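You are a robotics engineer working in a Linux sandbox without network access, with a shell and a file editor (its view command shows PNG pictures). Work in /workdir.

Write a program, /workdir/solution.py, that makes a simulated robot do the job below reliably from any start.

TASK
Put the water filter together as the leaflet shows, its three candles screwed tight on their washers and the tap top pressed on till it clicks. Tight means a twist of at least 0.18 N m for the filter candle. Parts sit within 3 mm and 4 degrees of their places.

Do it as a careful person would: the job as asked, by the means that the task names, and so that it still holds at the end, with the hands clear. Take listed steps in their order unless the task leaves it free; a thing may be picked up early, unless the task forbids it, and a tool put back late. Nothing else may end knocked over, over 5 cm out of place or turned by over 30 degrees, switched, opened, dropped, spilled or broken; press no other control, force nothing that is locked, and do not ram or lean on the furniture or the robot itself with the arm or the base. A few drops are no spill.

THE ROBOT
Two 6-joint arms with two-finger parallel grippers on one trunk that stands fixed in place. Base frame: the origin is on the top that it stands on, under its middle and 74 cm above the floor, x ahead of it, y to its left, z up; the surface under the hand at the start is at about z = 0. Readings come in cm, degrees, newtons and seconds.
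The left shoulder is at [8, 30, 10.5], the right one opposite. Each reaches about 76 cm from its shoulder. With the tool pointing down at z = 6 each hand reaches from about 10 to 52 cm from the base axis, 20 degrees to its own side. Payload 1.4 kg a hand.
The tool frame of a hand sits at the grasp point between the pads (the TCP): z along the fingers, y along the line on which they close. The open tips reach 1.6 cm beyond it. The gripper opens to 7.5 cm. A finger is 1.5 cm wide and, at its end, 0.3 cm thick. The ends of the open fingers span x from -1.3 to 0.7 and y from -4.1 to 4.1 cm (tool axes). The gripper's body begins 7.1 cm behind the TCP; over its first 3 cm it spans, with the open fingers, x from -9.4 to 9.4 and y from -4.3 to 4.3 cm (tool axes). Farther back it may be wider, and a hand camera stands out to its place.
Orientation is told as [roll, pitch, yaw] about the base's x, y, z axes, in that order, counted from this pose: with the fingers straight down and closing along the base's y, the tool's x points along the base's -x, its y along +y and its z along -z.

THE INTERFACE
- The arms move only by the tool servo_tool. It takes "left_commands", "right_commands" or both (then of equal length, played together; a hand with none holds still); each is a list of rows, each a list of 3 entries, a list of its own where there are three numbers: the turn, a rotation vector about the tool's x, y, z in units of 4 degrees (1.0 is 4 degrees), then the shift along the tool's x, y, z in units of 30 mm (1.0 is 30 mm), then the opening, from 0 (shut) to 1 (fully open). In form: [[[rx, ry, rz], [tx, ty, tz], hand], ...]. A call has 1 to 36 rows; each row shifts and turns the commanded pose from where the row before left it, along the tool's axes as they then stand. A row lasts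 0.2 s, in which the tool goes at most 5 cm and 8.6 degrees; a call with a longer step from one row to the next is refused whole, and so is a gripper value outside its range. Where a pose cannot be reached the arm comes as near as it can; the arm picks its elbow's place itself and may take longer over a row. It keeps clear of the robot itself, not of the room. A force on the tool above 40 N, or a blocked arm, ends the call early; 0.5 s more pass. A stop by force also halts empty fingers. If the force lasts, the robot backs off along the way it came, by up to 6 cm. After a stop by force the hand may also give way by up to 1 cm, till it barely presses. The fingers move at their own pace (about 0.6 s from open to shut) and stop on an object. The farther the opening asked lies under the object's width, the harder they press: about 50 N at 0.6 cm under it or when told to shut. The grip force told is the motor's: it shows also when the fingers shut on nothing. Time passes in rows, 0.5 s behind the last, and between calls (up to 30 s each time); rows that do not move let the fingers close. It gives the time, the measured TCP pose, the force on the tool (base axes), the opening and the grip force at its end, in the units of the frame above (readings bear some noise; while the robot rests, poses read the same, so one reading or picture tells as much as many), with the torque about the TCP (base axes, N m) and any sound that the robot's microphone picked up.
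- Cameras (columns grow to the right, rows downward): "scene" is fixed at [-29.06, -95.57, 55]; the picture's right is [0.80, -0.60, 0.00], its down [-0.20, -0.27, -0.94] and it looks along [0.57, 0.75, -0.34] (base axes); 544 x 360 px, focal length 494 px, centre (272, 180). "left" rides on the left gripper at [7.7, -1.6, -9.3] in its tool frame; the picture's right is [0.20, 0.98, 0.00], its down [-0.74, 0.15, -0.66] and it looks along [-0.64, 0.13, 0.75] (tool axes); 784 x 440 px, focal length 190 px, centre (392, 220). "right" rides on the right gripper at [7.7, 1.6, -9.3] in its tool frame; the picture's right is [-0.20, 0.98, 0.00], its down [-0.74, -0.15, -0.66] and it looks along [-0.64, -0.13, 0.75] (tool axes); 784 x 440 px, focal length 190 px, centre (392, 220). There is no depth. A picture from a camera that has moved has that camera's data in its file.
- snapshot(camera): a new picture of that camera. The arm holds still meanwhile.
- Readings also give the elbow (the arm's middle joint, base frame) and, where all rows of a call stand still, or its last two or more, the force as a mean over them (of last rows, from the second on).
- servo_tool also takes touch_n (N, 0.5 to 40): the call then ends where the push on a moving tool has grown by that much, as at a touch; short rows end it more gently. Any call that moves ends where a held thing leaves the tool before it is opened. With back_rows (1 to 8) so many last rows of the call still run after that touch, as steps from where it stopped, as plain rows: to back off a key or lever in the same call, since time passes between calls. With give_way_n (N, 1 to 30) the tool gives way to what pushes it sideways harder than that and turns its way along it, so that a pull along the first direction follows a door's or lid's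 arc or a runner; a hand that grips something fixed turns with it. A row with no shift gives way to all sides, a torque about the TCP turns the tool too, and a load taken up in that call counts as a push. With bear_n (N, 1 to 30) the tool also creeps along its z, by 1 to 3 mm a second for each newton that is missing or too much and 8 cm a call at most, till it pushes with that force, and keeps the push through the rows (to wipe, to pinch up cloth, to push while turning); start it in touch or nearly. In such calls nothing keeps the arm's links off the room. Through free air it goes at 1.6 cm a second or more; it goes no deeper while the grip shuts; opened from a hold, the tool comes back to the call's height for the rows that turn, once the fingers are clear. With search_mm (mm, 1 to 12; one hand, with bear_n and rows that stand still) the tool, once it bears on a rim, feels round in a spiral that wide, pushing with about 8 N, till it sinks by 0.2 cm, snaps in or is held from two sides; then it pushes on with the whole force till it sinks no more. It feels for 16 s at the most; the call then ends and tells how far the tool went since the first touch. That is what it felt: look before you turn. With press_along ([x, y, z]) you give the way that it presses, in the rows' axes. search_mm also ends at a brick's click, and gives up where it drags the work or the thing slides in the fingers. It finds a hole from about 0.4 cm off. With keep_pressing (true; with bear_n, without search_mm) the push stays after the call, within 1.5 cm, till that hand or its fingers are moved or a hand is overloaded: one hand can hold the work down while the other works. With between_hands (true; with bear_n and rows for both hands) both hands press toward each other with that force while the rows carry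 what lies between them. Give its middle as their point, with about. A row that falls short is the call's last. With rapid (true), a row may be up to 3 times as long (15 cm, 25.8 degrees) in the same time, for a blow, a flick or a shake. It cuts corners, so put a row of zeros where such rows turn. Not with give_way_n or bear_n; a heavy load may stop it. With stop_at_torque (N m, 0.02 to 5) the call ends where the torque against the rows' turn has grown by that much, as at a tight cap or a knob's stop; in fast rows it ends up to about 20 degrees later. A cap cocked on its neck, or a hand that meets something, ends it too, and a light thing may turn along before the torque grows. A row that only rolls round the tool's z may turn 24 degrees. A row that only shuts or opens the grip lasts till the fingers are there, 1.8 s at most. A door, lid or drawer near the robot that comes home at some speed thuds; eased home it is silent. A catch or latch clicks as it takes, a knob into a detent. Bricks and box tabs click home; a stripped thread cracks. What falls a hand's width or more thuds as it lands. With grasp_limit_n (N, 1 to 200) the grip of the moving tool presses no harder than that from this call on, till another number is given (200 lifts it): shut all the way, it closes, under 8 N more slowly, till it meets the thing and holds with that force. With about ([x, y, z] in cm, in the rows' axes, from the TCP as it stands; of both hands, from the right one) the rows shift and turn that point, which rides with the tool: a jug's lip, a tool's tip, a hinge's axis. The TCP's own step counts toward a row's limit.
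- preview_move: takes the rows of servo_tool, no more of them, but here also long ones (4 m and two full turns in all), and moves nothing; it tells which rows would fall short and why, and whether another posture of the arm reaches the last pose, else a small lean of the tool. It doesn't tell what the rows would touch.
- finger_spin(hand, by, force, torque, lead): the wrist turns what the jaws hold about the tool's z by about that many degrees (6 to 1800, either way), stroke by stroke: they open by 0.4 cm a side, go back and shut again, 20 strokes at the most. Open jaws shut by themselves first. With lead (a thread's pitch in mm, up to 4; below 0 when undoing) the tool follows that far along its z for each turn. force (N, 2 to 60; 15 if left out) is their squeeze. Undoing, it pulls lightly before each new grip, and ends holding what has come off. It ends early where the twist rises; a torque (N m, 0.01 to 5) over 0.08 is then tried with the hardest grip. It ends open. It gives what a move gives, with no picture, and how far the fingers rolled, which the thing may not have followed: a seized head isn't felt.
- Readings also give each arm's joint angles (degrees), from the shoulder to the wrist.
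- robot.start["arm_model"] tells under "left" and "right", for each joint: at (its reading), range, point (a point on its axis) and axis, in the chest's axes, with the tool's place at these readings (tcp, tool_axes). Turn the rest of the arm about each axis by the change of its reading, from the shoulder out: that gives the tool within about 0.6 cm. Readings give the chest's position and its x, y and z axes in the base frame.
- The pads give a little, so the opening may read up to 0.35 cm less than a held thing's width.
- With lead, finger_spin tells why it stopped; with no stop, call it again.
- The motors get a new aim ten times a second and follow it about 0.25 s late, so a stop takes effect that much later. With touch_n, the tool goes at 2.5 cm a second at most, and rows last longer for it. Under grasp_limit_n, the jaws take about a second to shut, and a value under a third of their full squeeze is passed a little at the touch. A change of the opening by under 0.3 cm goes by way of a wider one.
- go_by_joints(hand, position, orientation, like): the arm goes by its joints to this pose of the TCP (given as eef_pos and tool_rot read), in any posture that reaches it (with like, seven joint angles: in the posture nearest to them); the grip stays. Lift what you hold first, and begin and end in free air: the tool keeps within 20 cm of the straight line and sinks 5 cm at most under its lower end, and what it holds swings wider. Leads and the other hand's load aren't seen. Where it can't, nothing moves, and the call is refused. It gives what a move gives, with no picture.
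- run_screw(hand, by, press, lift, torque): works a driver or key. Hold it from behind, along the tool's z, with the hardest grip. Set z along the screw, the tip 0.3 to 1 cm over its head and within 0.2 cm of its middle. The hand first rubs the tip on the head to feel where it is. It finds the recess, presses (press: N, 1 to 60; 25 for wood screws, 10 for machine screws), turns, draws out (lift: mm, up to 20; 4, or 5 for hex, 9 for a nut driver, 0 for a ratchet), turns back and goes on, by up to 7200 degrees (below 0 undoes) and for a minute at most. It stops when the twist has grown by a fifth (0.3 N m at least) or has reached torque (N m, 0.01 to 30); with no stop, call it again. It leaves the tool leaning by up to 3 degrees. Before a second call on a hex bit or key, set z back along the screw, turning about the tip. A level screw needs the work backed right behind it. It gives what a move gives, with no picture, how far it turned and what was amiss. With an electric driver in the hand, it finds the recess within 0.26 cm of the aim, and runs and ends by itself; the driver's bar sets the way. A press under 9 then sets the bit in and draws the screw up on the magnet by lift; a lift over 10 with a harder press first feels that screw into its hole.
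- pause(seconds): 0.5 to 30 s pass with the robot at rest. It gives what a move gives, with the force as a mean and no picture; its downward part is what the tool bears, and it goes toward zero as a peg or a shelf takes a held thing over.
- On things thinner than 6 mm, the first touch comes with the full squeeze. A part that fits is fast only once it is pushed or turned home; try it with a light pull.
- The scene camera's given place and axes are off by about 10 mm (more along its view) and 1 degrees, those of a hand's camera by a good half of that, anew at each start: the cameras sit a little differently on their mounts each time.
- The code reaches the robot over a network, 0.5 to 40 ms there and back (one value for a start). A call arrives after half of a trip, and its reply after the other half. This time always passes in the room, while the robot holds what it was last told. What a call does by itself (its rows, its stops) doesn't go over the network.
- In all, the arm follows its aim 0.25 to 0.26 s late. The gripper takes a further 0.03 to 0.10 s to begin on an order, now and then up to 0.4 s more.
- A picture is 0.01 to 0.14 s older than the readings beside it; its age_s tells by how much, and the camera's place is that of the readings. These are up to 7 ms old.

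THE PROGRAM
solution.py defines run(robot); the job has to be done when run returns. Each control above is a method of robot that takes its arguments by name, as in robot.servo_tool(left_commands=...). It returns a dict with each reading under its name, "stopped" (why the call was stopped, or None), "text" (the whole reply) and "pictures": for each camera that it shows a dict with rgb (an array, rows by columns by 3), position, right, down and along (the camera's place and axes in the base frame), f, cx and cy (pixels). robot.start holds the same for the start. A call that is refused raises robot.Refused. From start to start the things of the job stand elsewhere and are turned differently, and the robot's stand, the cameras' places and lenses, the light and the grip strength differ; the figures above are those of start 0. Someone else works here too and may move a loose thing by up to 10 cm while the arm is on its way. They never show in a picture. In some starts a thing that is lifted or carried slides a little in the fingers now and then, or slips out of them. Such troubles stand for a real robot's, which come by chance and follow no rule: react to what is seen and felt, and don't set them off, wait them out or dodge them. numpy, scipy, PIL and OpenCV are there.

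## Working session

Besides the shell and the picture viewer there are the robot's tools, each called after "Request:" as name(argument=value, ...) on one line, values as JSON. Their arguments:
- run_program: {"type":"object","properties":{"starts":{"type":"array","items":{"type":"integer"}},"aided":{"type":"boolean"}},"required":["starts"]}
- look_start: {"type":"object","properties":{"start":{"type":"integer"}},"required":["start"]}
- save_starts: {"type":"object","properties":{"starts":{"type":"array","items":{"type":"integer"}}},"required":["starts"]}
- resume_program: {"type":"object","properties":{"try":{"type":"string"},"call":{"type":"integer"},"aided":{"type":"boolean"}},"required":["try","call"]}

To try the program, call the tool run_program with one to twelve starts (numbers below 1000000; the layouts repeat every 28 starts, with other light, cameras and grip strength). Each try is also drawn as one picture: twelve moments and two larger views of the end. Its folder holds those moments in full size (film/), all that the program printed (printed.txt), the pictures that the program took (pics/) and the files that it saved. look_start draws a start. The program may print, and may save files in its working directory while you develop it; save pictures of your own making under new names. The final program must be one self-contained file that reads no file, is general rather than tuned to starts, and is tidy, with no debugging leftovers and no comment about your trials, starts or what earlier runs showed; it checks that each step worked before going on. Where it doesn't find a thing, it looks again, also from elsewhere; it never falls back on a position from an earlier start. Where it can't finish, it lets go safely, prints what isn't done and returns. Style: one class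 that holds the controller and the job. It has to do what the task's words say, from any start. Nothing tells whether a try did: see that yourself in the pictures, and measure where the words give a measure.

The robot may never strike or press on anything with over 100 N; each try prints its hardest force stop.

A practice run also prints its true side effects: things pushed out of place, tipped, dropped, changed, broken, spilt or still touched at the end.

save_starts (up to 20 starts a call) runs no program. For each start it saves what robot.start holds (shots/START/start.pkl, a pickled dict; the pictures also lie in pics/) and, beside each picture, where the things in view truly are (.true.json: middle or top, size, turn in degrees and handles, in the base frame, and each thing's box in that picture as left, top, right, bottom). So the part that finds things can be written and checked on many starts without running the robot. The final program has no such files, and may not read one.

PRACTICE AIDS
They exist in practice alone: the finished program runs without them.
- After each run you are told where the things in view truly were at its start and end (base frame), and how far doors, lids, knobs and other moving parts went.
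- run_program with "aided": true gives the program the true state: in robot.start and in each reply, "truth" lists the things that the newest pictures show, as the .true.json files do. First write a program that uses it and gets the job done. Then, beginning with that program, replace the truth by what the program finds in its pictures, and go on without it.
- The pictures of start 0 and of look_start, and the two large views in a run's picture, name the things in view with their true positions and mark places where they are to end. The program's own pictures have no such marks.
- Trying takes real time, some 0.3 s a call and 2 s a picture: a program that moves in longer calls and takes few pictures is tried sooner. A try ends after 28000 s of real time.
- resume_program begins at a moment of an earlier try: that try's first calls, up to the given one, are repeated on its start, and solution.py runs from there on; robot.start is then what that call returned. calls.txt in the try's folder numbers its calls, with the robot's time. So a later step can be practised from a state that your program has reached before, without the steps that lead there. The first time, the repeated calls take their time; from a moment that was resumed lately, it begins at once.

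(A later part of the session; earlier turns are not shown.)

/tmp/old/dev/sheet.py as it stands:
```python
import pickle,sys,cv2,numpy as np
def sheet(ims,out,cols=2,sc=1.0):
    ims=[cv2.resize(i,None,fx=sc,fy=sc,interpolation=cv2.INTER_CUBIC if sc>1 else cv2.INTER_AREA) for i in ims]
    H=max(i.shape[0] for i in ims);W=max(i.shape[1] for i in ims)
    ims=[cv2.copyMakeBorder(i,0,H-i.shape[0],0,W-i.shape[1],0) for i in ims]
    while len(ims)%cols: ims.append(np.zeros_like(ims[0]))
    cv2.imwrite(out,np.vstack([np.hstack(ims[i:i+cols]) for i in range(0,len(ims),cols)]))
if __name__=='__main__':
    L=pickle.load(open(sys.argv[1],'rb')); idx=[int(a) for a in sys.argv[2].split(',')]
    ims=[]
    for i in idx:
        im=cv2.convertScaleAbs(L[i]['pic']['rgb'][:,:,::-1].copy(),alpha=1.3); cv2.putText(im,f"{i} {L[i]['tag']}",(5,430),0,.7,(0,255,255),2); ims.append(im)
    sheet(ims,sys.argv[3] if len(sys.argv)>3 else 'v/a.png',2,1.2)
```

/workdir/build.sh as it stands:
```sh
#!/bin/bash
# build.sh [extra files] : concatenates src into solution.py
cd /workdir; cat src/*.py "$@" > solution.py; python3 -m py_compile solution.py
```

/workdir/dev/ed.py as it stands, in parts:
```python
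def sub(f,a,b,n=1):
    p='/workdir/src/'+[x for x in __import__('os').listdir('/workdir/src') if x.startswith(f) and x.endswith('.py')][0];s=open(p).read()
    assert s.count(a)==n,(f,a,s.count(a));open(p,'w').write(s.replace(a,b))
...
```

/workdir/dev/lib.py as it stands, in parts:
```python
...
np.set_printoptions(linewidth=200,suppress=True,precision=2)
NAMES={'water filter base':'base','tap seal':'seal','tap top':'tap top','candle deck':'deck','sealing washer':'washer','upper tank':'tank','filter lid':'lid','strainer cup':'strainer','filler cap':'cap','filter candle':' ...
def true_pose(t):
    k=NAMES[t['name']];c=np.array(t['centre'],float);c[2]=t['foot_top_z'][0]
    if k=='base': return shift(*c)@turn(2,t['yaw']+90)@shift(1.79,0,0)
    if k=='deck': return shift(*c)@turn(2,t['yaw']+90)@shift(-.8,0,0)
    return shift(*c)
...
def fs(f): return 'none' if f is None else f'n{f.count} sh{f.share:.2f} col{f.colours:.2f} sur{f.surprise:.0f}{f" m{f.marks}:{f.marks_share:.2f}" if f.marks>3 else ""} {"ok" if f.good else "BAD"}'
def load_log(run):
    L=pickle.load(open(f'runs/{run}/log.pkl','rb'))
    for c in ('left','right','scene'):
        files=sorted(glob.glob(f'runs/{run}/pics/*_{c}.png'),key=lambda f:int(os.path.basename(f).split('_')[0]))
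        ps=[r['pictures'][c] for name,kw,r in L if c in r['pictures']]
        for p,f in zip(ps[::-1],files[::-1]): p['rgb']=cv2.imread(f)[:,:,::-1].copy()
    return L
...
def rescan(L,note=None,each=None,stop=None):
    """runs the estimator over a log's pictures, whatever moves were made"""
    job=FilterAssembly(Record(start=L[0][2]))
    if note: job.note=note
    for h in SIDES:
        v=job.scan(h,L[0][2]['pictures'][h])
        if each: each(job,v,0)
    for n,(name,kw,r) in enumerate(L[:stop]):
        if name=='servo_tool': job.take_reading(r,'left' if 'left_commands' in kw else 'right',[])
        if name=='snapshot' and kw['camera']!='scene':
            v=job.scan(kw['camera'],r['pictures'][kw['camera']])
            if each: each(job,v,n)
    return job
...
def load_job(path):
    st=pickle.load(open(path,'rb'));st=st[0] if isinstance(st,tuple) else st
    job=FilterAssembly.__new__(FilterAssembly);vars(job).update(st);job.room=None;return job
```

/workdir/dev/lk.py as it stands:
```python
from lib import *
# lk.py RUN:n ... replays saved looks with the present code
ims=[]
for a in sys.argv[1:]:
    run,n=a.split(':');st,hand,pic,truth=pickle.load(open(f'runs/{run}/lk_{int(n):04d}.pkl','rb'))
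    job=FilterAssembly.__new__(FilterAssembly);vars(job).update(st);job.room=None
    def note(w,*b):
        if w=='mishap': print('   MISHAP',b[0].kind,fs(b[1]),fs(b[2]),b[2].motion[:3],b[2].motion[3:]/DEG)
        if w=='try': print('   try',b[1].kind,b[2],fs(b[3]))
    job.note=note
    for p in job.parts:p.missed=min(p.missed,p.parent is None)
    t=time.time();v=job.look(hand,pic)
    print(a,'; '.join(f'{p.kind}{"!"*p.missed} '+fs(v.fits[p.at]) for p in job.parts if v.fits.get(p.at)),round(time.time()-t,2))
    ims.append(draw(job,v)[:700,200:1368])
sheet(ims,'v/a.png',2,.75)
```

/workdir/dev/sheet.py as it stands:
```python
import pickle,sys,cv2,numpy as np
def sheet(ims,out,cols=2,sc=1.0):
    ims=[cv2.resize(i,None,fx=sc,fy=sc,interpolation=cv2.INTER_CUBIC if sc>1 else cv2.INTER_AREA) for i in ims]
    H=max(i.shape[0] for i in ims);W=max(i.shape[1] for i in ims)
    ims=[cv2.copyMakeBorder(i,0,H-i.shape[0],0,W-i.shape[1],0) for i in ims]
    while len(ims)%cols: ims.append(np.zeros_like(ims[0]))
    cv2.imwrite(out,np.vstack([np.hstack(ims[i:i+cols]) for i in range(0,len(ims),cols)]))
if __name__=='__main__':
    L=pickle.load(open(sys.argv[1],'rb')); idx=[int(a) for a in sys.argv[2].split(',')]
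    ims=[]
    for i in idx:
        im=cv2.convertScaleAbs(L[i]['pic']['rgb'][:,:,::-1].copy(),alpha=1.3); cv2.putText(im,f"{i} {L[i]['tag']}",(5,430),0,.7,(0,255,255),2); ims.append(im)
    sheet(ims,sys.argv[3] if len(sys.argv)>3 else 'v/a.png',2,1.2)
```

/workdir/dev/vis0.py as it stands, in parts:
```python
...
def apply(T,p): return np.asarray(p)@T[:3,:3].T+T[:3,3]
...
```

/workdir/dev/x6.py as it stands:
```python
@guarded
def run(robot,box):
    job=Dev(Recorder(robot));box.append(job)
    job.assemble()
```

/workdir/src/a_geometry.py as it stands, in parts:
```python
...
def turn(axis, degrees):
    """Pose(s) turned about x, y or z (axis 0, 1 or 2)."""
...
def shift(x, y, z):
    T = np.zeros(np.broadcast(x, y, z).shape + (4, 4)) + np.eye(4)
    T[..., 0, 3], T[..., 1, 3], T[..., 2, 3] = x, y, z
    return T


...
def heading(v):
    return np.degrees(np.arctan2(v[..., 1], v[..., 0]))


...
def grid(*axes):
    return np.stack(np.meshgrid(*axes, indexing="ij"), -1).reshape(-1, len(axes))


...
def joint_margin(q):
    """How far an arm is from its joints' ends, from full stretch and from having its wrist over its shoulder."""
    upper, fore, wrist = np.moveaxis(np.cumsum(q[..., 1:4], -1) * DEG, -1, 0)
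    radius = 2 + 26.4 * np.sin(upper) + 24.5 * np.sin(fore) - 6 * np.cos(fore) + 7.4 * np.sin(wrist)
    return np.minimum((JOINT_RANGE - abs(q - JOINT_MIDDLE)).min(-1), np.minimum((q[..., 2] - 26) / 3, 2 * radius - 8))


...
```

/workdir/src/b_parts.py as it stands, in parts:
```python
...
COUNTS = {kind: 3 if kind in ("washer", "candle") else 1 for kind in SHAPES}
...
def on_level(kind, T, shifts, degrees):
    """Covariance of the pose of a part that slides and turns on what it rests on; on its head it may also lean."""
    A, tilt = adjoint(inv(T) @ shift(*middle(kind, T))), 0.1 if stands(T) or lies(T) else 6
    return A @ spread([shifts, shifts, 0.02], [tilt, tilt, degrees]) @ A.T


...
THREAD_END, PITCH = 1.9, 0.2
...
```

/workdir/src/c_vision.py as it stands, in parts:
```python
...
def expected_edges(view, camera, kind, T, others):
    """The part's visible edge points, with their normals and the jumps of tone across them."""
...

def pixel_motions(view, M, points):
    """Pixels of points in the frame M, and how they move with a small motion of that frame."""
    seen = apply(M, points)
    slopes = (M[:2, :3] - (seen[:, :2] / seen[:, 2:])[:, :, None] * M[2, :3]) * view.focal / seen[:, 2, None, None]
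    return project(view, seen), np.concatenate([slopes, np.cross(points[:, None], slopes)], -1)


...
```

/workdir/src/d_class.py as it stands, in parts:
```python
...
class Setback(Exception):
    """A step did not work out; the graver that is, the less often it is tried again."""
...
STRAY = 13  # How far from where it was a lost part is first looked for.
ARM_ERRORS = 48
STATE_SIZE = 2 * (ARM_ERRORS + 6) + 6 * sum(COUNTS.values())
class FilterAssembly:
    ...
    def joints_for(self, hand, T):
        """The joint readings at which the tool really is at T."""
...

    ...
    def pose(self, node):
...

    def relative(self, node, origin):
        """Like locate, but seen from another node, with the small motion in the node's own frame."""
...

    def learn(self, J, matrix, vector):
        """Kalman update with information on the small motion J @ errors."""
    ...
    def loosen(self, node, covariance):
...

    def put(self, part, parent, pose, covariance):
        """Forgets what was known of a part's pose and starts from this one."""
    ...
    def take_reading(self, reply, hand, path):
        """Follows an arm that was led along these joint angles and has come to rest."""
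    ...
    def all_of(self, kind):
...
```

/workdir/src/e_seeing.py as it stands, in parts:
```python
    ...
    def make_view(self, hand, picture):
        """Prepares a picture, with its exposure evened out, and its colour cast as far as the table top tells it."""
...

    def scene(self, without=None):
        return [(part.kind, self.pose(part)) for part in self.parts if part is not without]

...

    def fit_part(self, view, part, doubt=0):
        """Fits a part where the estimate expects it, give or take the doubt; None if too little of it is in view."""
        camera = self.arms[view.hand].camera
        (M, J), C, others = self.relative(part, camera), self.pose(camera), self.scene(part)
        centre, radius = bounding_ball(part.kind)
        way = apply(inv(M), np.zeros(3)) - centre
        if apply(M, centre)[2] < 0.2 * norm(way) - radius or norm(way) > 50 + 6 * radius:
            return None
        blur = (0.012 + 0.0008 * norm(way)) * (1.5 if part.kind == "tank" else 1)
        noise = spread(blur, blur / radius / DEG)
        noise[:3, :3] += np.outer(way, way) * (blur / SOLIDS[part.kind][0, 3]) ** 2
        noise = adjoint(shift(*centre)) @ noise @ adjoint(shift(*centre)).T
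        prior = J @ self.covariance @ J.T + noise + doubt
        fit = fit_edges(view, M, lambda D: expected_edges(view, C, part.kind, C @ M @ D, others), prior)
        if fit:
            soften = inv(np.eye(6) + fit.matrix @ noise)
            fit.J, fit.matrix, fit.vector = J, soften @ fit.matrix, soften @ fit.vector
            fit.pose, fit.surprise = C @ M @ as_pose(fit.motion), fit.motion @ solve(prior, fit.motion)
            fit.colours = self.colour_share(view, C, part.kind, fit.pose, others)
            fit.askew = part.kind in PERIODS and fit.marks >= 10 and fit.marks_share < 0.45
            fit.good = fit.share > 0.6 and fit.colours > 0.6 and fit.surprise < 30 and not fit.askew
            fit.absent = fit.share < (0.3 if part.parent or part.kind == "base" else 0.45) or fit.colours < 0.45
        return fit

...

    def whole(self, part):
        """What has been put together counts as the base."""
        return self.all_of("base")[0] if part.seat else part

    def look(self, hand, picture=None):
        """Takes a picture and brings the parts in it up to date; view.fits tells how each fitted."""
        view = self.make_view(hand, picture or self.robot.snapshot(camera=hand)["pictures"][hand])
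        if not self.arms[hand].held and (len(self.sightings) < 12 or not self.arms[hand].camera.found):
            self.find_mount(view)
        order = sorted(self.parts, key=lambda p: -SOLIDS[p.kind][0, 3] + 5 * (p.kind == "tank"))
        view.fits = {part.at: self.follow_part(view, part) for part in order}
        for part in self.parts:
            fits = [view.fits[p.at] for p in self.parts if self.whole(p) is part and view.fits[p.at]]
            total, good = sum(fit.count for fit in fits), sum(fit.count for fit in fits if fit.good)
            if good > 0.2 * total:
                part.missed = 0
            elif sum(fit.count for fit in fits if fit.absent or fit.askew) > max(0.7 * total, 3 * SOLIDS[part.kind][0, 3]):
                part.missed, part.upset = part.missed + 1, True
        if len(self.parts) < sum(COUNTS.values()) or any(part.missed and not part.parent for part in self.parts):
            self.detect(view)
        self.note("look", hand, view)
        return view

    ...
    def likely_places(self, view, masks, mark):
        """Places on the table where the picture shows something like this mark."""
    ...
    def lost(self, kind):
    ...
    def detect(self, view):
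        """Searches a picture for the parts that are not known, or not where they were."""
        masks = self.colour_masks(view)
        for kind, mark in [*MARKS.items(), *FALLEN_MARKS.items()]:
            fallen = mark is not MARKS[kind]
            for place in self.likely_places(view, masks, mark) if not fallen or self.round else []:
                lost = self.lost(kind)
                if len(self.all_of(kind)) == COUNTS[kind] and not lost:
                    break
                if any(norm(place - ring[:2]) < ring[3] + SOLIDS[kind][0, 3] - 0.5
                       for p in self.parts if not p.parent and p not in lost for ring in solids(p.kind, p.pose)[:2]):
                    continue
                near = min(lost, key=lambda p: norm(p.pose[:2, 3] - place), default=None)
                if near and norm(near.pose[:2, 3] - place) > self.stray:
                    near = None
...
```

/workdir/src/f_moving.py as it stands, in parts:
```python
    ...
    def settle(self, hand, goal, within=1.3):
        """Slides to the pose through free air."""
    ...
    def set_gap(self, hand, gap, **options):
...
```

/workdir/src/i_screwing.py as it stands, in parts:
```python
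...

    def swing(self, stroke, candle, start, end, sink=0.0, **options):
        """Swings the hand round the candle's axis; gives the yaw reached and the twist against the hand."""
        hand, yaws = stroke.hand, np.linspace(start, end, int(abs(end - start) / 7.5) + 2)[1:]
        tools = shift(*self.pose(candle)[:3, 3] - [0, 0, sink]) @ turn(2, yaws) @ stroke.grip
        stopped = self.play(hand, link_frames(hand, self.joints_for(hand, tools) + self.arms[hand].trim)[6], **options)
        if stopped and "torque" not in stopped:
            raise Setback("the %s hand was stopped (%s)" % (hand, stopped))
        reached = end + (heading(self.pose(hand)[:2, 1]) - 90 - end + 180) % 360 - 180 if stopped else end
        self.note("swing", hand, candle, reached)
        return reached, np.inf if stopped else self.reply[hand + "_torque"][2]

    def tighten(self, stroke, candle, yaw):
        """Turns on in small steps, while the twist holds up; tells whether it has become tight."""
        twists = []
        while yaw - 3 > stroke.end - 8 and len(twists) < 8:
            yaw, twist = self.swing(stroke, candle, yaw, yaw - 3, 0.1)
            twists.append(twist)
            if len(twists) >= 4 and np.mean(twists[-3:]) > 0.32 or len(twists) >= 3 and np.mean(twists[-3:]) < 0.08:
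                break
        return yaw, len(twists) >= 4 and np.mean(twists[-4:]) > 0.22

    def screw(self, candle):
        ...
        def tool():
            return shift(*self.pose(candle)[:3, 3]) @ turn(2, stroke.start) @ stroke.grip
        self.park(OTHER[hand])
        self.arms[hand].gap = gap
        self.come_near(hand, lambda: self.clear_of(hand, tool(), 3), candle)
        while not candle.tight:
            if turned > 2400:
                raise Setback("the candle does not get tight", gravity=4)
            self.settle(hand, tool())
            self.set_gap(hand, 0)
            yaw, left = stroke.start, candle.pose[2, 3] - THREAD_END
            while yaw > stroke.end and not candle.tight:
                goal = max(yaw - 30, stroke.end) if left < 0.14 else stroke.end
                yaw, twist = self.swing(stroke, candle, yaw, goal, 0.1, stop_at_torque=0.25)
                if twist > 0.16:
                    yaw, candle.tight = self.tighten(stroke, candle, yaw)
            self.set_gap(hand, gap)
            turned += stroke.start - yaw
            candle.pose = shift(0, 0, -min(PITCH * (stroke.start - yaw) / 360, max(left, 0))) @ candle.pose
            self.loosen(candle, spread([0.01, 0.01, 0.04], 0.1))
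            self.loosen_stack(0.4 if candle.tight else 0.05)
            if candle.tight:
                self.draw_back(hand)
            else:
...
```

View /workdir/v/a.png

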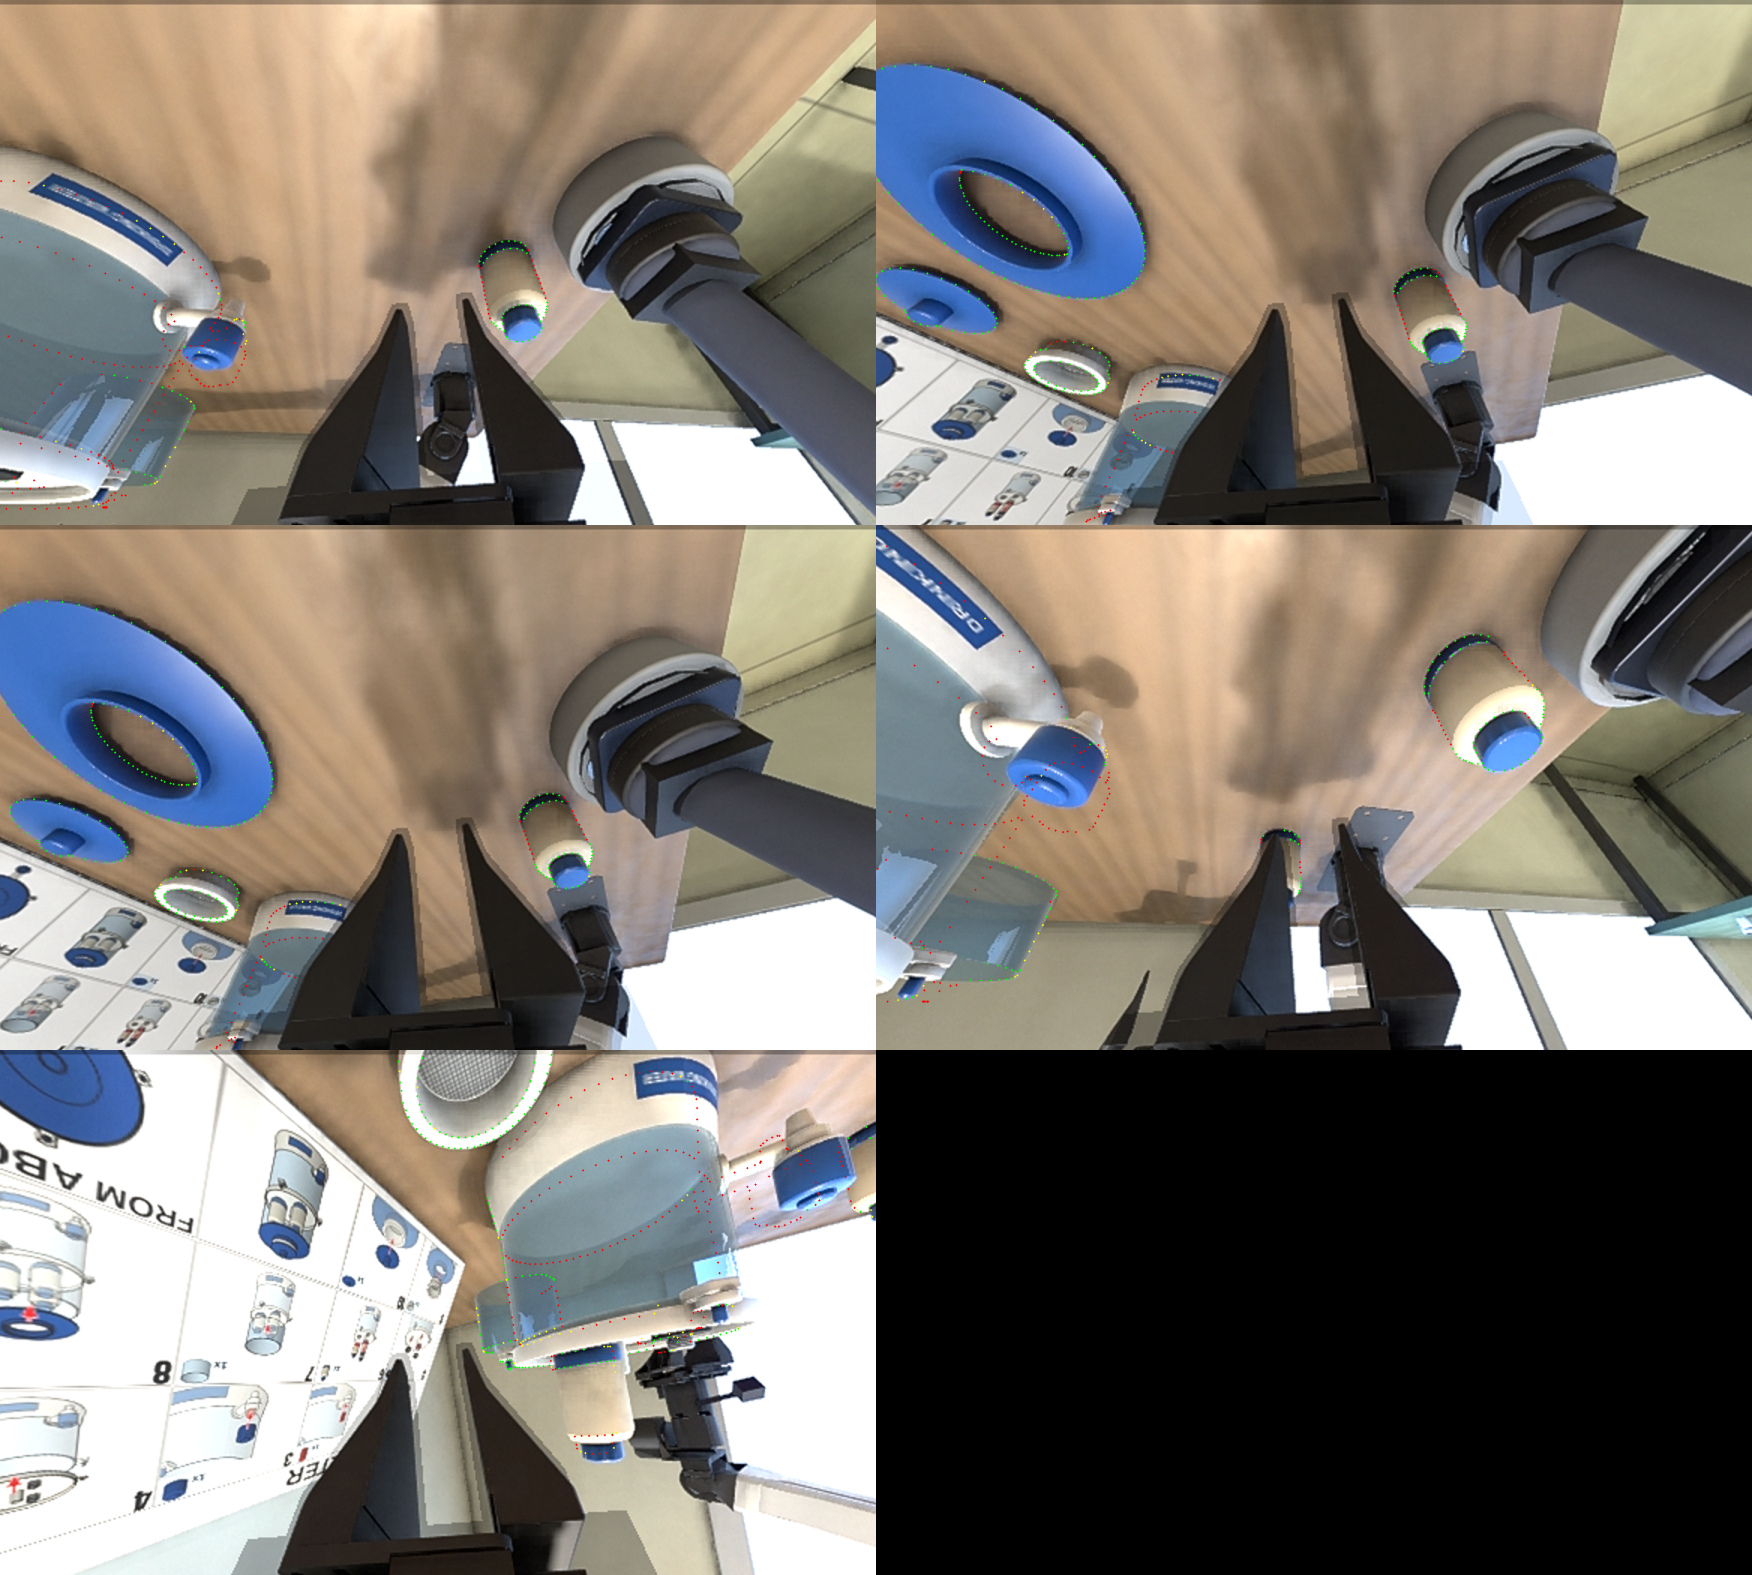

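```bash
cd /workdir; cp -r src /tmp/src_bak3; cat dev/ed.py; cat > dev/_e.py <<'E'
from ed import *
sub('i_','''    def swing(self, stroke, candle, start, end, sink=0.0, **options):''','''    def last_yaw(self, stroke, candle):
        """The yaw at which a stroke must end at the latest, for the sake of the joints."""
        yaws = np.arange(stroke.start, stroke.end - 9, -1.0)
        q = self.joints_for(stroke.hand, shift(*self.pose(candle)[:3, 3]) @ turn(2, yaws) @ stroke.grip)
        yaws = yaws[np.cumprod(joint_margin(q + self.arms[stroke.hand].trim) > 1) > 0]
        if len(yaws) < 15:
            raise Setback("the %s hand cannot turn the candle" % stroke.hand)
        return yaws[-1]

    def swing(self, stroke, candle, start, end, sink=0.0, **options):''')
sub('i_','''    def tighten(self, stroke, candle, yaw):''','''    def tighten(self, stroke, candle, yaw, last):''')
sub('i_','''while yaw - 3 > stroke.end - 8 and''','''while yaw - 3 >= last and''')
sub('i_','''            self.settle(hand, tool())
            self.set_gap(hand, 0)
            yaw, left = stroke.start, candle.pose[2, 3] - THREAD_END
            while yaw > stroke.end and not candle.tight:
                goal = max(yaw - 30, stroke.end) if left < 0.14 else stroke.end
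''','''            yaw, last, left = stroke.start, self.last_yaw(stroke, candle), candle.pose[2, 3] - THREAD_END
            end = max(stroke.end, last)
            self.settle(hand, tool())
            self.set_gap(hand, 0)
            while yaw > end and not candle.tight:
                goal = max(yaw - 30, end) if left < 0.14 else end
''')
sub('i_','self.tighten(stroke, candle, yaw)','self.tighten(stroke, candle, yaw, last)')
sub('e_','''            if good > 0.2 * total:''','''            if good > (0.5 if part.missed else 0.2) * total:''')
sub('e_','''            for place in self.likely_places(view, masks, mark) if not fallen or self.round else []:
''','''            places = list(self.likely_places(view, masks, mark)) if not fallen or self.round else []
            if kind == "base":
                # Under the deck the base does not show its mark.
                places += [part.pose[:2, 3] + offset for part in self.lost(kind) for offset in NEARBY]
            for place in places:
''')
sub('d_','''ARM_ERRORS = 48''','''NEARBY = [at for at in sorted(grid(*[np.arange(-10, 11, 5)] * 2), key=norm) if norm(at) < STRAY]
ARM_ERRORS = 48''')
E
cd dev; python3 _e.py; cd ..; python3 dev/lk.py 033_start82:323 033_start82:325 033_start82:365 033_start82:472 033_start82:474 2>&1 | cut -c1-250
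```

```text
def sub(f,a,b,n=1):
    p='/workdir/src/'+[x for x in __import__('os').listdir('/workdir/src') if x.startswith(f) and x.endswith('.py')][0];s=open(p).read()
    assert s.count(a)==n,(f,a,s.count(a));open(p,'w').write(s.replace(a,b))
def cut(f,a,b,new):
    """replaces from the start of a up to (not including) b"""
    p='/workdir/src/'+[x for x in __import__('os').listdir('/workdir/src') if x.startswith(f) and x.endswith('.py')][0];s=open(p).read()
    i=s.index(a);j=s.index(b,i+1) if b else len(s);open(p,'w').write(s[:i]+new+s[j:])
   try base [41.48 15.72] none
   try base [36.48 15.72] none
   try base [41.48 10.72] n140 sh0.59 col0.90 sur1 m23:0.88 BAD
   try base [41.48 20.72] none
   try base [46.48 15.72] none
   try base [36.48 10.72] n135 sh0.60 col0.90 sur1 m22:0.90 BAD
   try base [36.48 20.72] none
   try base [46.48 20.72] none
   try base [31.48 15.72] none
   try base [41.48 25.72] none
   try base [51.48 15.72] none
   try base [31.48 10.72] none
   try base [31.48 20.72] none
   try base [36.48 25.72] none
   try base [46.48 25.72] none
   try base [51.48 10.72] none
   try base [51.48 20.72] none
033_start82:323 base!! n144 sh0.16 col0.84 sur6 m23:0.33 BAD; deck n71 sh0.39 col0.94 sur6 BAD; strainer n10 sh1.00 col1.00 sur1 ok; tank n20 sh0.72 col0.61 sur2 ok; tap top n22 sh0.00 col0.50 sur1 BAD; candle n70 sh0.81 col0.87 sur0 ok 1.21
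   try base [41.48 15.72] none
   try base [36.48 15.72] none
   try base [41.48 10.72] none
   try base [41.48 20.72] none
   try base [46.48 15.72] none
   try base [36.48 10.72] none
   try base [36.48 20.72] none
   try base [46.48 20.72] none
   try base [31.48 15.72] none
   try base [41.48 25.72] none
   try base [51.48 15.72] none
   try base [31.48 10.72] none
   try base [31.48 20.72] none
   try base [36.48 25.72] none
   try base [46.48 25.72] none
   try base [51.48 10.72] none
   try base [51.48 20.72] none
033_start82:325 base! n53 sh0.57 col0.86 sur67 BAD; deck n8 sh0.43 col0.33 sur3 BAD; lid n111 sh0.95 col0.97 sur2 ok; cap n32 sh1.00 col0.97 sur1 ok; strainer n47 sh0.96 col0.95 sur0 ok; candle n68 sh0.83 col0.89 sur0 ok 1.24
   try base [41.48 15.72] none
   try base [36.48 15.72] none
   try base [41.48 10.72] none
   try base [41.48 20.72] none
   try base [46.48 15.72] none
   try base [36.48 10.72] none
   try base [36.48 20.72] none
   try base [46.48 20.72] none
   try base [31.48 15.72] none
   try base [41.48 25.72] none
   try base [51.48 15.72] none
   try base [31.48 10.72] none
   try base [31.48 20.72] none
   try base [36.48 25.72] none
   try base [46.48 25.72] none
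   try base [51.48 10.72] none
   try base [51.48 20.72] none
033_start82:365 base!! n44 sh0.30 col0.88 sur10 BAD; deck n15 sh0.12 col0.60 sur1 BAD; lid n111 sh0.90 col0.96 sur1 ok; cap n32 sh1.00 col0.97 sur1 ok; strainer n48 sh0.94 col0.96 sur0 ok; candle n68 sh0.86 col0.87 sur0 ok 1.27
   try base [41.3  15.34] none
   try base [36.3  15.34] none
   try base [41.3  20.34] none
   try base [46.3  15.34] none
   try base [36.3  10.34] none
   try base [36.3  20.34] none
   try base [46.3  20.34] none
   try base [31.3  15.34] none
   try base [41.3  25.34] none
   try base [51.3  15.34] none
   try base [31.3  10.34] none
   try base [31.3  20.34] none
   try base [36.3  25.34] none
   try base [46.3  25.34] none
   try base [51.3  20.34] none
033_start82:472 base!! n97 sh0.09 col0.85 sur0 m27:0.24 BAD; deck n31 sh0.43 col1.00 sur2 BAD; tank n63 sh0.77 col0.69 sur1 ok; tap top n34 sh0.06 col0.52 sur0 BAD; candle n83 sh0.86 col0.88 sur1 ok; candle n20 sh0.79 col0.76 sur0 ok 0.62
   try base [40. 10.] none
   try base [61. -2.] none
   try base [41.26 15.27] none
   try base [36.26 15.27] none
   try base [41.26 20.27] none
   try base [46.26 15.27] none
   try base [36.26 10.27] none
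   try base [36.26 20.27] none
   try base [46.26 20.27] none
   try base [31.26 15.27] none
   try base [41.26 25.27] none
   try base [51.26 15.27] none
   try base [31.26 10.27] none
   try base [31.26 20.27] none
   try base [36.26 25.27] none
   try base [46.26 25.27] none
   try base [51.26 20.27] none
033_start82:474 base! n189 sh0.43 col0.91 sur45 m38:0.05 BAD; deck n71 sh0.67 col0.88 sur12 ok; candle n41 sh0.53 col0.91 sur7 BAD; strainer n62 sh0.98 col1.00 sur2 ok; tank n42 sh0.76 col0.61 sur1 ok; tap top n24 sh0.08 col0.50 sur0 BAD; candle n46 
```

```bash
cd /workdir; grep -h "MOVED water filter base" runs/*/notes.txt | awk '{print $1}' | sort -n | tr '\n' ' '; echo; for d in runs/*; do [ -f $d/notes.txt ] && grep -H "MOVED" $d/notes.txt | head -1 | cut -c6-190; done | tail -40; cat > dev/refind.py <<'E'
from lib import *
import copy
L=load_log('033_start82');base0=load_job('runs/033_start82/ck_s287.pkl')
tr=[t for n in range(287,len(L)) for t in L[n][2].get('truth',[]) if t['name']=='water filter base'][0];TT=true_pose(tr);print(TT[:2,3],heading(TT[:2,0]))
rng=np.random.default_rng(int(sys.argv[1]));ims=[];ok=0;tot=0
for n in range(288,int(sys.argv[2])):
    name,kw,r=L[n]
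    if name=='servo_tool': base0.take_reading(r,'left' if 'left_commands' in kw else 'right',[])
    if name!='snapshot': continue
    job=copy.deepcopy(base0);b=job.all_of('base')[0];h=kw['camera'];job.stray=STRAY
    a=rng.uniform(0,360);T=shift(*(turn(2,a)[:3,0]*rng.uniform(3,10)))@TT@turn(2,rng.uniform(-40,40))
    j2=copy.deepcopy(base0);b2=j2.all_of('base')[0];j2.put(b2,None,TT,on_level('base',TT,.3,2));v=j2.make_view(h,r['pictures'][h]);f=j2.fit_part(v,b2)
    job.put(b,None,T,on_level('base',T,.1,1));b.missed=2
    t=time.time();job.look(h,r['pictures'][h]);e=inv(TT)@b.pose
    if f and f.count>50:
        tot+=1;ok+=not b.missed
        print(n,h,'true:',fs(f),'|','FOUND' if not b.missed else '-',(e[:2,3].round(1),round(heading(e[:2,0]))) if not b.missed else '',round(time.time()-t,1))
    elif not b.missed: print(n,'found in poor view',e[:2,3].round(1),round(heading(e[:2,0])))
print(ok,tot)
E
python3 dev/refind.py 0 410
```

```text
5 5 20 284 285 286 
022_start10/notes.txt:60 MOVED tap seal [54.4, -3.1, 1.3] [53.0, -4.5, 0.7] 32.0 100.0 90 ([25.28, 35.21, 35.32], [56.11, -2.97, 1.56])
022_start6/notes.txt:43 MOVED tap top [17.8, -16.5, 1.6] [15.2, -10.2, 1.6] 34.0 30.0 0 ([17.24, -16.89, 8.32], [21.34, -42.83, 35.39])
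022_start7/notes.txt:59 MOVED upper tank [53.0, 24.7, 5.6] [62.2, 24.7, 5.6] -5.0 -6.0 0 ([54.42, 11.11, 16.27], [21.3, -42.82, 35.63])
023_start34/notes.txt:5 MOVED water filter base [39.7, 5.0, 8.8] [35.2, 0.7, 8.8] -90.0 -90.0 0 ([12.56, 5.33, 25.21], [39.83, -29.72, 23.96])
024_start11/notes.txt:20 MOVED water filter base [39.7, 0.0, 8.8] [45.7, 5.6, 8.8] -90.0 -91.0 0 ([25.38, 35.09, 35.26], [52.8, -11.06, 12.84])
024_start12/notes.txt:5 MOVED water filter base [41.8, 4.8, 8.8] [46.4, 10.2, 8.8] -94.0 -95.0 0 ([12.85, 6.6, 24.47], [39.92, -29.74, 23.32])
025_start16/notes.txt:30 MOVED tap seal [52.6, 22.5, 0.7] [52.4, 19.5, 0.7] -94.0 86.0 90 ([52.05, 41.46, 18.99], [21.25, -42.79, 35.34])
025_start24/notes.txt:17 MOVED upper tank [54.5, 30.3, 5.6] [59.0, 22.3, 5.6] 27.0 28.0 0 ([55.07, 14.97, 14.76], [15.53, 0.3, 14.12])
027_start18/notes.txt:22 MOVED tap seal [53.1, 23.3, 1.3] [58.6, 20.3, 0.7] 55.0 58.0 90 ([53.21, 23.55, 5.79], [21.31, -42.86, 35.31])
027_start21/notes.txt:95 MOVED tap top [16.6, -2.3, 1.6] [18.7, -8.3, 1.6] 159.0 158.0 0 ([16.82, -1.12, 6.31], [21.2, -42.81, 35.69])
028_start26/notes.txt:102 MOVED upper tank [55.2, 42.8, 5.6] [58.6, 36.6, 5.6] 146.0 144.0 0 ([49.42, 29.17, 14.48], [30.0, -7.47, 13.72])
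029_start75/notes.txt:134 MOVED tap seal [25.8, 36.6, 0.6] [26.9, 35.2, 0.7] -52.0 128.0 90 ([25.17, 36.85, 2.86], [21.29, -42.74, 35.48])
033_start82/notes.txt:19 MOVED tap seal [25.2, 29.8, 1.3] [19.3, 35.0, 0.7] -170.0 -132.0 90 ([25.08, 30.83, 6.81], [21.47, -43.05, 35.57])
[41.99 12.5 ] 0.0
291 left true: n156 sh0.58 col0.97 sur22 m31:0.48 BAD | -  1.6
293 right true: n169 sh0.41 col0.90 sur19 m24:0.21 BAD | -  1.2
299 right true: n75 sh0.67 col0.77 sur17 m25:0.65 ok | FOUND (array([-1.1,  0.8]), 4) 0.6
303 right true: n75 sh0.38 col1.00 sur16 BAD | -  1.3
305 right true: n102 sh0.58 col0.91 sur16 m31:0.68 BAD | -  0.6
316 left true: n71 sh0.80 col0.94 sur13 m7:0.83 ok | -  1.7
323 right true: n153 sh0.62 col0.90 sur18 m28:0.82 ok | -  1.2
325 right true: n52 sh0.83 col0.90 sur15 ok | -  1.3
333 left true: n151 sh0.60 col0.98 sur22 m27:0.52 BAD | -  1.8
335 right true: n160 sh0.49 col0.91 sur26 m25:0.36 BAD | -  1.6
341 right true: n74 sh0.62 col0.78 sur17 m25:0.71 ok | -  0.9
345 right true: n72 sh0.43 col1.00 sur18 BAD | -  1.1
347 right true: n106 sh0.30 col0.92 sur9 m35:0.24 BAD | -  0.9
363 right true: n138 sh0.66 col0.90 sur20 m29:0.76 ok | -  1.3
374 left true: n113 sh0.70 col0.91 sur14 m25:0.65 ok | FOUND (array([-1.1,  0.9]), 6) 0.5
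376 right true: n171 sh0.27 col0.92 sur26 m30:0.27 BAD | -  1.6
382 right true: n144 sh0.60 col0.90 sur17 m24:0.62 ok | -  1.3
388 right true: n107 sh0.33 col0.90 sur12 m37:0.26 BAD | -  0.7
390 right true: n86 sh0.00 col0.91 sur0 m5:0.00 BAD | -  1.3
397 left true: n70 sh0.79 col0.92 sur14 m7:0.83 ok | -  1.2
404 left true: n51 sh0.79 col0.90 sur10 ok | -  1.1
2 21
```

```bash
cd /workdir; cat > dev/_e.py <<'E'
from ed import *
sub('e_','''            places = list(self.likely_places(view, masks, mark)) if not fallen or self.round else []
            if kind == "base":
                # Under the deck the base does not show its mark.
                places += [part.pose[:2, 3] + offset for part in self.lost(kind) for offset in NEARBY]
            for place in places:
''','''            for place in self.likely_places(view, masks, mark) if not fallen or self.round else []:
''')
sub('d_','''NEARBY = [at for at in sorted(grid(*[np.arange(-10, 11, 5)] * 2), key=norm) if norm(at) < STRAY]
''','')
sub('c_','''def pixel_motions(view, M, points):''','''def group_edges(view, camera, group, T, others):
    """Like expected_edges, for parts that sit together at these poses in the frame T."""
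    scene, found = [(kind, T @ pose) for kind, pose in group], []
    for i, (_, pose) in enumerate(group):
        edges = expected_edges(view, camera, *scene[i], scene[:i] + scene[i + 1:] + others)
        found += [(apply(pose, edges.points), edges.normals, edges.jumps)] if edges else []
    return Record(**dict(zip(("points", "normals", "jumps"), map(np.vstack, zip(*found))))) if found else None


def pixel_motions(view, M, points):''')
sub('e_','''    def scene(self, without=None):
        return [(part.kind, self.pose(part)) for part in self.parts if part is not without]''','''    def scene(self, *without):
        return [(part.kind, self.pose(part)) for part in self.parts if part not in without]''')
sub('e_','''    def fit_part(self, view, part, doubt=0):
        """Fits a part where the estimate expects it, give or take the doubt; None if too little of it is in view."""
        camera = self.arms[view.hand].camera
        (M, J), C, others = self.relative(part, camera), self.pose(camera), self.scene(part)
''','''    def fit_part(self, view, part, doubt=0, riders=()):
        """Fits a part, with any that ride on it, where the estimate expects it, give or take the doubt.

        Gives None if too little of it is in view.
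        """
        camera = self.arms[view.hand].camera
        (M, J), C, others = self.relative(part, camera), self.pose(camera), self.scene(part, *riders)
        group = [(member.kind, inv(self.pose(part)) @ self.pose(member)) for member in (part, *riders)]
''')
sub('e_','''lambda D: expected_edges(view, C, part.kind, C @ M @ D, others), prior)''','''lambda D: group_edges(view, C, group, C @ M @ D, others), prior)''')
sub('e_','''    def whole(self, part):''','''    def follow_stack(self, view, base):
        """Looks for all that has been put together, as one, round where it was."""
        for shifts, degrees in ((1, 5), (2, 8), (4, 12)):
            doubt = on_level("base", base.pose, shifts, degrees)
            fit = self.fit_part(view, base, doubt, [part for part in self.parts if part.seat])
            self.note("try", view, base, shifts, fit)
            if fit and fit.good and fit.count > 100 and fit.share > 0.68:
                self.loosen(base, doubt)
                self.learn(fit.J, fit.matrix, fit.vector)
                base.missed = 0
                return

    def whole(self, part):''')
sub('e_','''        if len(self.parts) < sum(COUNTS.values()) or any(''','''        for base in self.lost("base") if any(part.seat for part in self.parts) else []:
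            self.follow_stack(view, base)
        if len(self.parts) < sum(COUNTS.values()) or any(''')
E
cd dev; python3 _e.py; cd ..; grep -n "Record(" src/*.py | grep -i "kind=" ; python3 - <<'E'
import re
s=open('/workdir/dev/refind.py').read()
s=s.replace("base'][0];TT=true_pose(tr)","base'][-1];TT=true_pose(tr)").replace("rng.uniform(3,10)","rng.uniform(2,float(sys.argv[3]))").replace("rng.uniform(-40,40)","rng.uniform(-15,15)").replace("f=j2.fit_part(v,b2)","f=j2.fit_part(v,b2,0,[p for p in j2.parts if p.seat])").replace("f.count>50","f.count>100")
open('/workdir/dev/refind.py','w').write(s)
E
python3 dev/refind.py 0 410 5
```

```text
src/e_seeing.py:264:                part = near or Record(kind=kind, at=min(free), seat=None, upset=self.round > 0, tight=False)
[41.49 12.29] 3.0000000000000004
289 left true: n101 sh0.89 col1.00 sur11 m9:0.82 ok | -  0.3
291 left true: n315 sh0.72 col0.90 sur10 m99:0.79 ok | FOUND (array([-0.5,  1.1]), 2) 0.4
293 right true: n334 sh0.62 col0.77 sur13 m50:0.76 ok | -  0.5
299 right true: n120 sh0.73 col0.74 sur10 m36:0.92 ok | FOUND (array([-0.1,  1.5]), 2) 0.2
303 right true: n190 sh0.71 col0.76 sur11 m29:0.77 ok | FOUND (array([-0.4,  1.1]), 1) 0.2
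305 right true: n154 sh0.76 col0.87 sur8 m57:0.96 ok | FOUND (array([-0.6,  1. ]), 1) 0.3
316 left true: n144 sh0.77 col0.89 sur11 m38:0.78 ok | FOUND (array([-0.6,  1.1]), 2) 0.2
323 right true: n272 sh0.66 col0.83 sur10 m52:0.96 ok | FOUND (array([-0.5,  1. ]), 1) 0.3
325 found in poor view [-0.3  1.2] -14
333 left true: n304 sh0.70 col0.90 sur10 m100:0.78 ok | FOUND (array([-0.6,  0.9]), 1) 0.3
335 right true: n332 sh0.66 col0.78 sur11 m55:0.69 ok | -  0.5
341 right true: n121 sh0.71 col0.73 sur10 m37:0.90 ok | FOUND (array([-0.6,  1. ]), 1) 0.3
345 right true: n190 sh0.71 col0.74 sur12 m31:0.69 ok | FOUND (array([-0.6,  1. ]), 1) 0.3
347 right true: n160 sh0.74 col0.88 sur9 m56:0.94 ok | FOUND (array([-0.6,  1. ]), 1) 0.2
363 right true: n257 sh0.70 col0.84 sur10 m52:0.96 ok | FOUND (array([-0.5,  1.1]), 2) 0.4
370 left true: n206 sh0.78 col0.61 sur11 m67:0.73 ok | -  0.4
372 left true: n182 sh0.79 col0.36 sur11 m45:0.73 BAD | -  0.4
374 left true: n161 sh0.72 col0.84 sur9 m46:0.78 ok | FOUND (array([-1. ,  0.7]), 1) 0.2
376 right true: n342 sh0.65 col0.76 sur13 m53:0.75 ok | -  0.5
382 right true: n292 sh0.71 col0.78 sur10 m30:0.67 ok | FOUND (array([-0.5,  1. ]), 1) 0.5
388 right true: n161 sh0.74 col0.85 sur12 m55:0.95 ok | FOUND (array([-0.6,  1. ]), 1) 0.3
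390 right true: n190 sh0.71 col0.72 sur10 m28:0.57 ok | -  0.4
397 left true: n142 sh0.77 col0.89 sur12 m38:0.83 ok | FOUND (array([-0.6,  1. ]), 2) 0.2
407 found in poor view [-0.8  2.4] 11
15 22
```

```bash
cd /workdir; df -h /workdir | tail -1; du -sh runs; rm -rf runs/029_*/pics runs/029_*/o*.jpg; ./build.sh dev/harness.py dev/x6.py
```

```text
/dev/vda        252G  9.6G   72G  12% /
7.7G	runs
```

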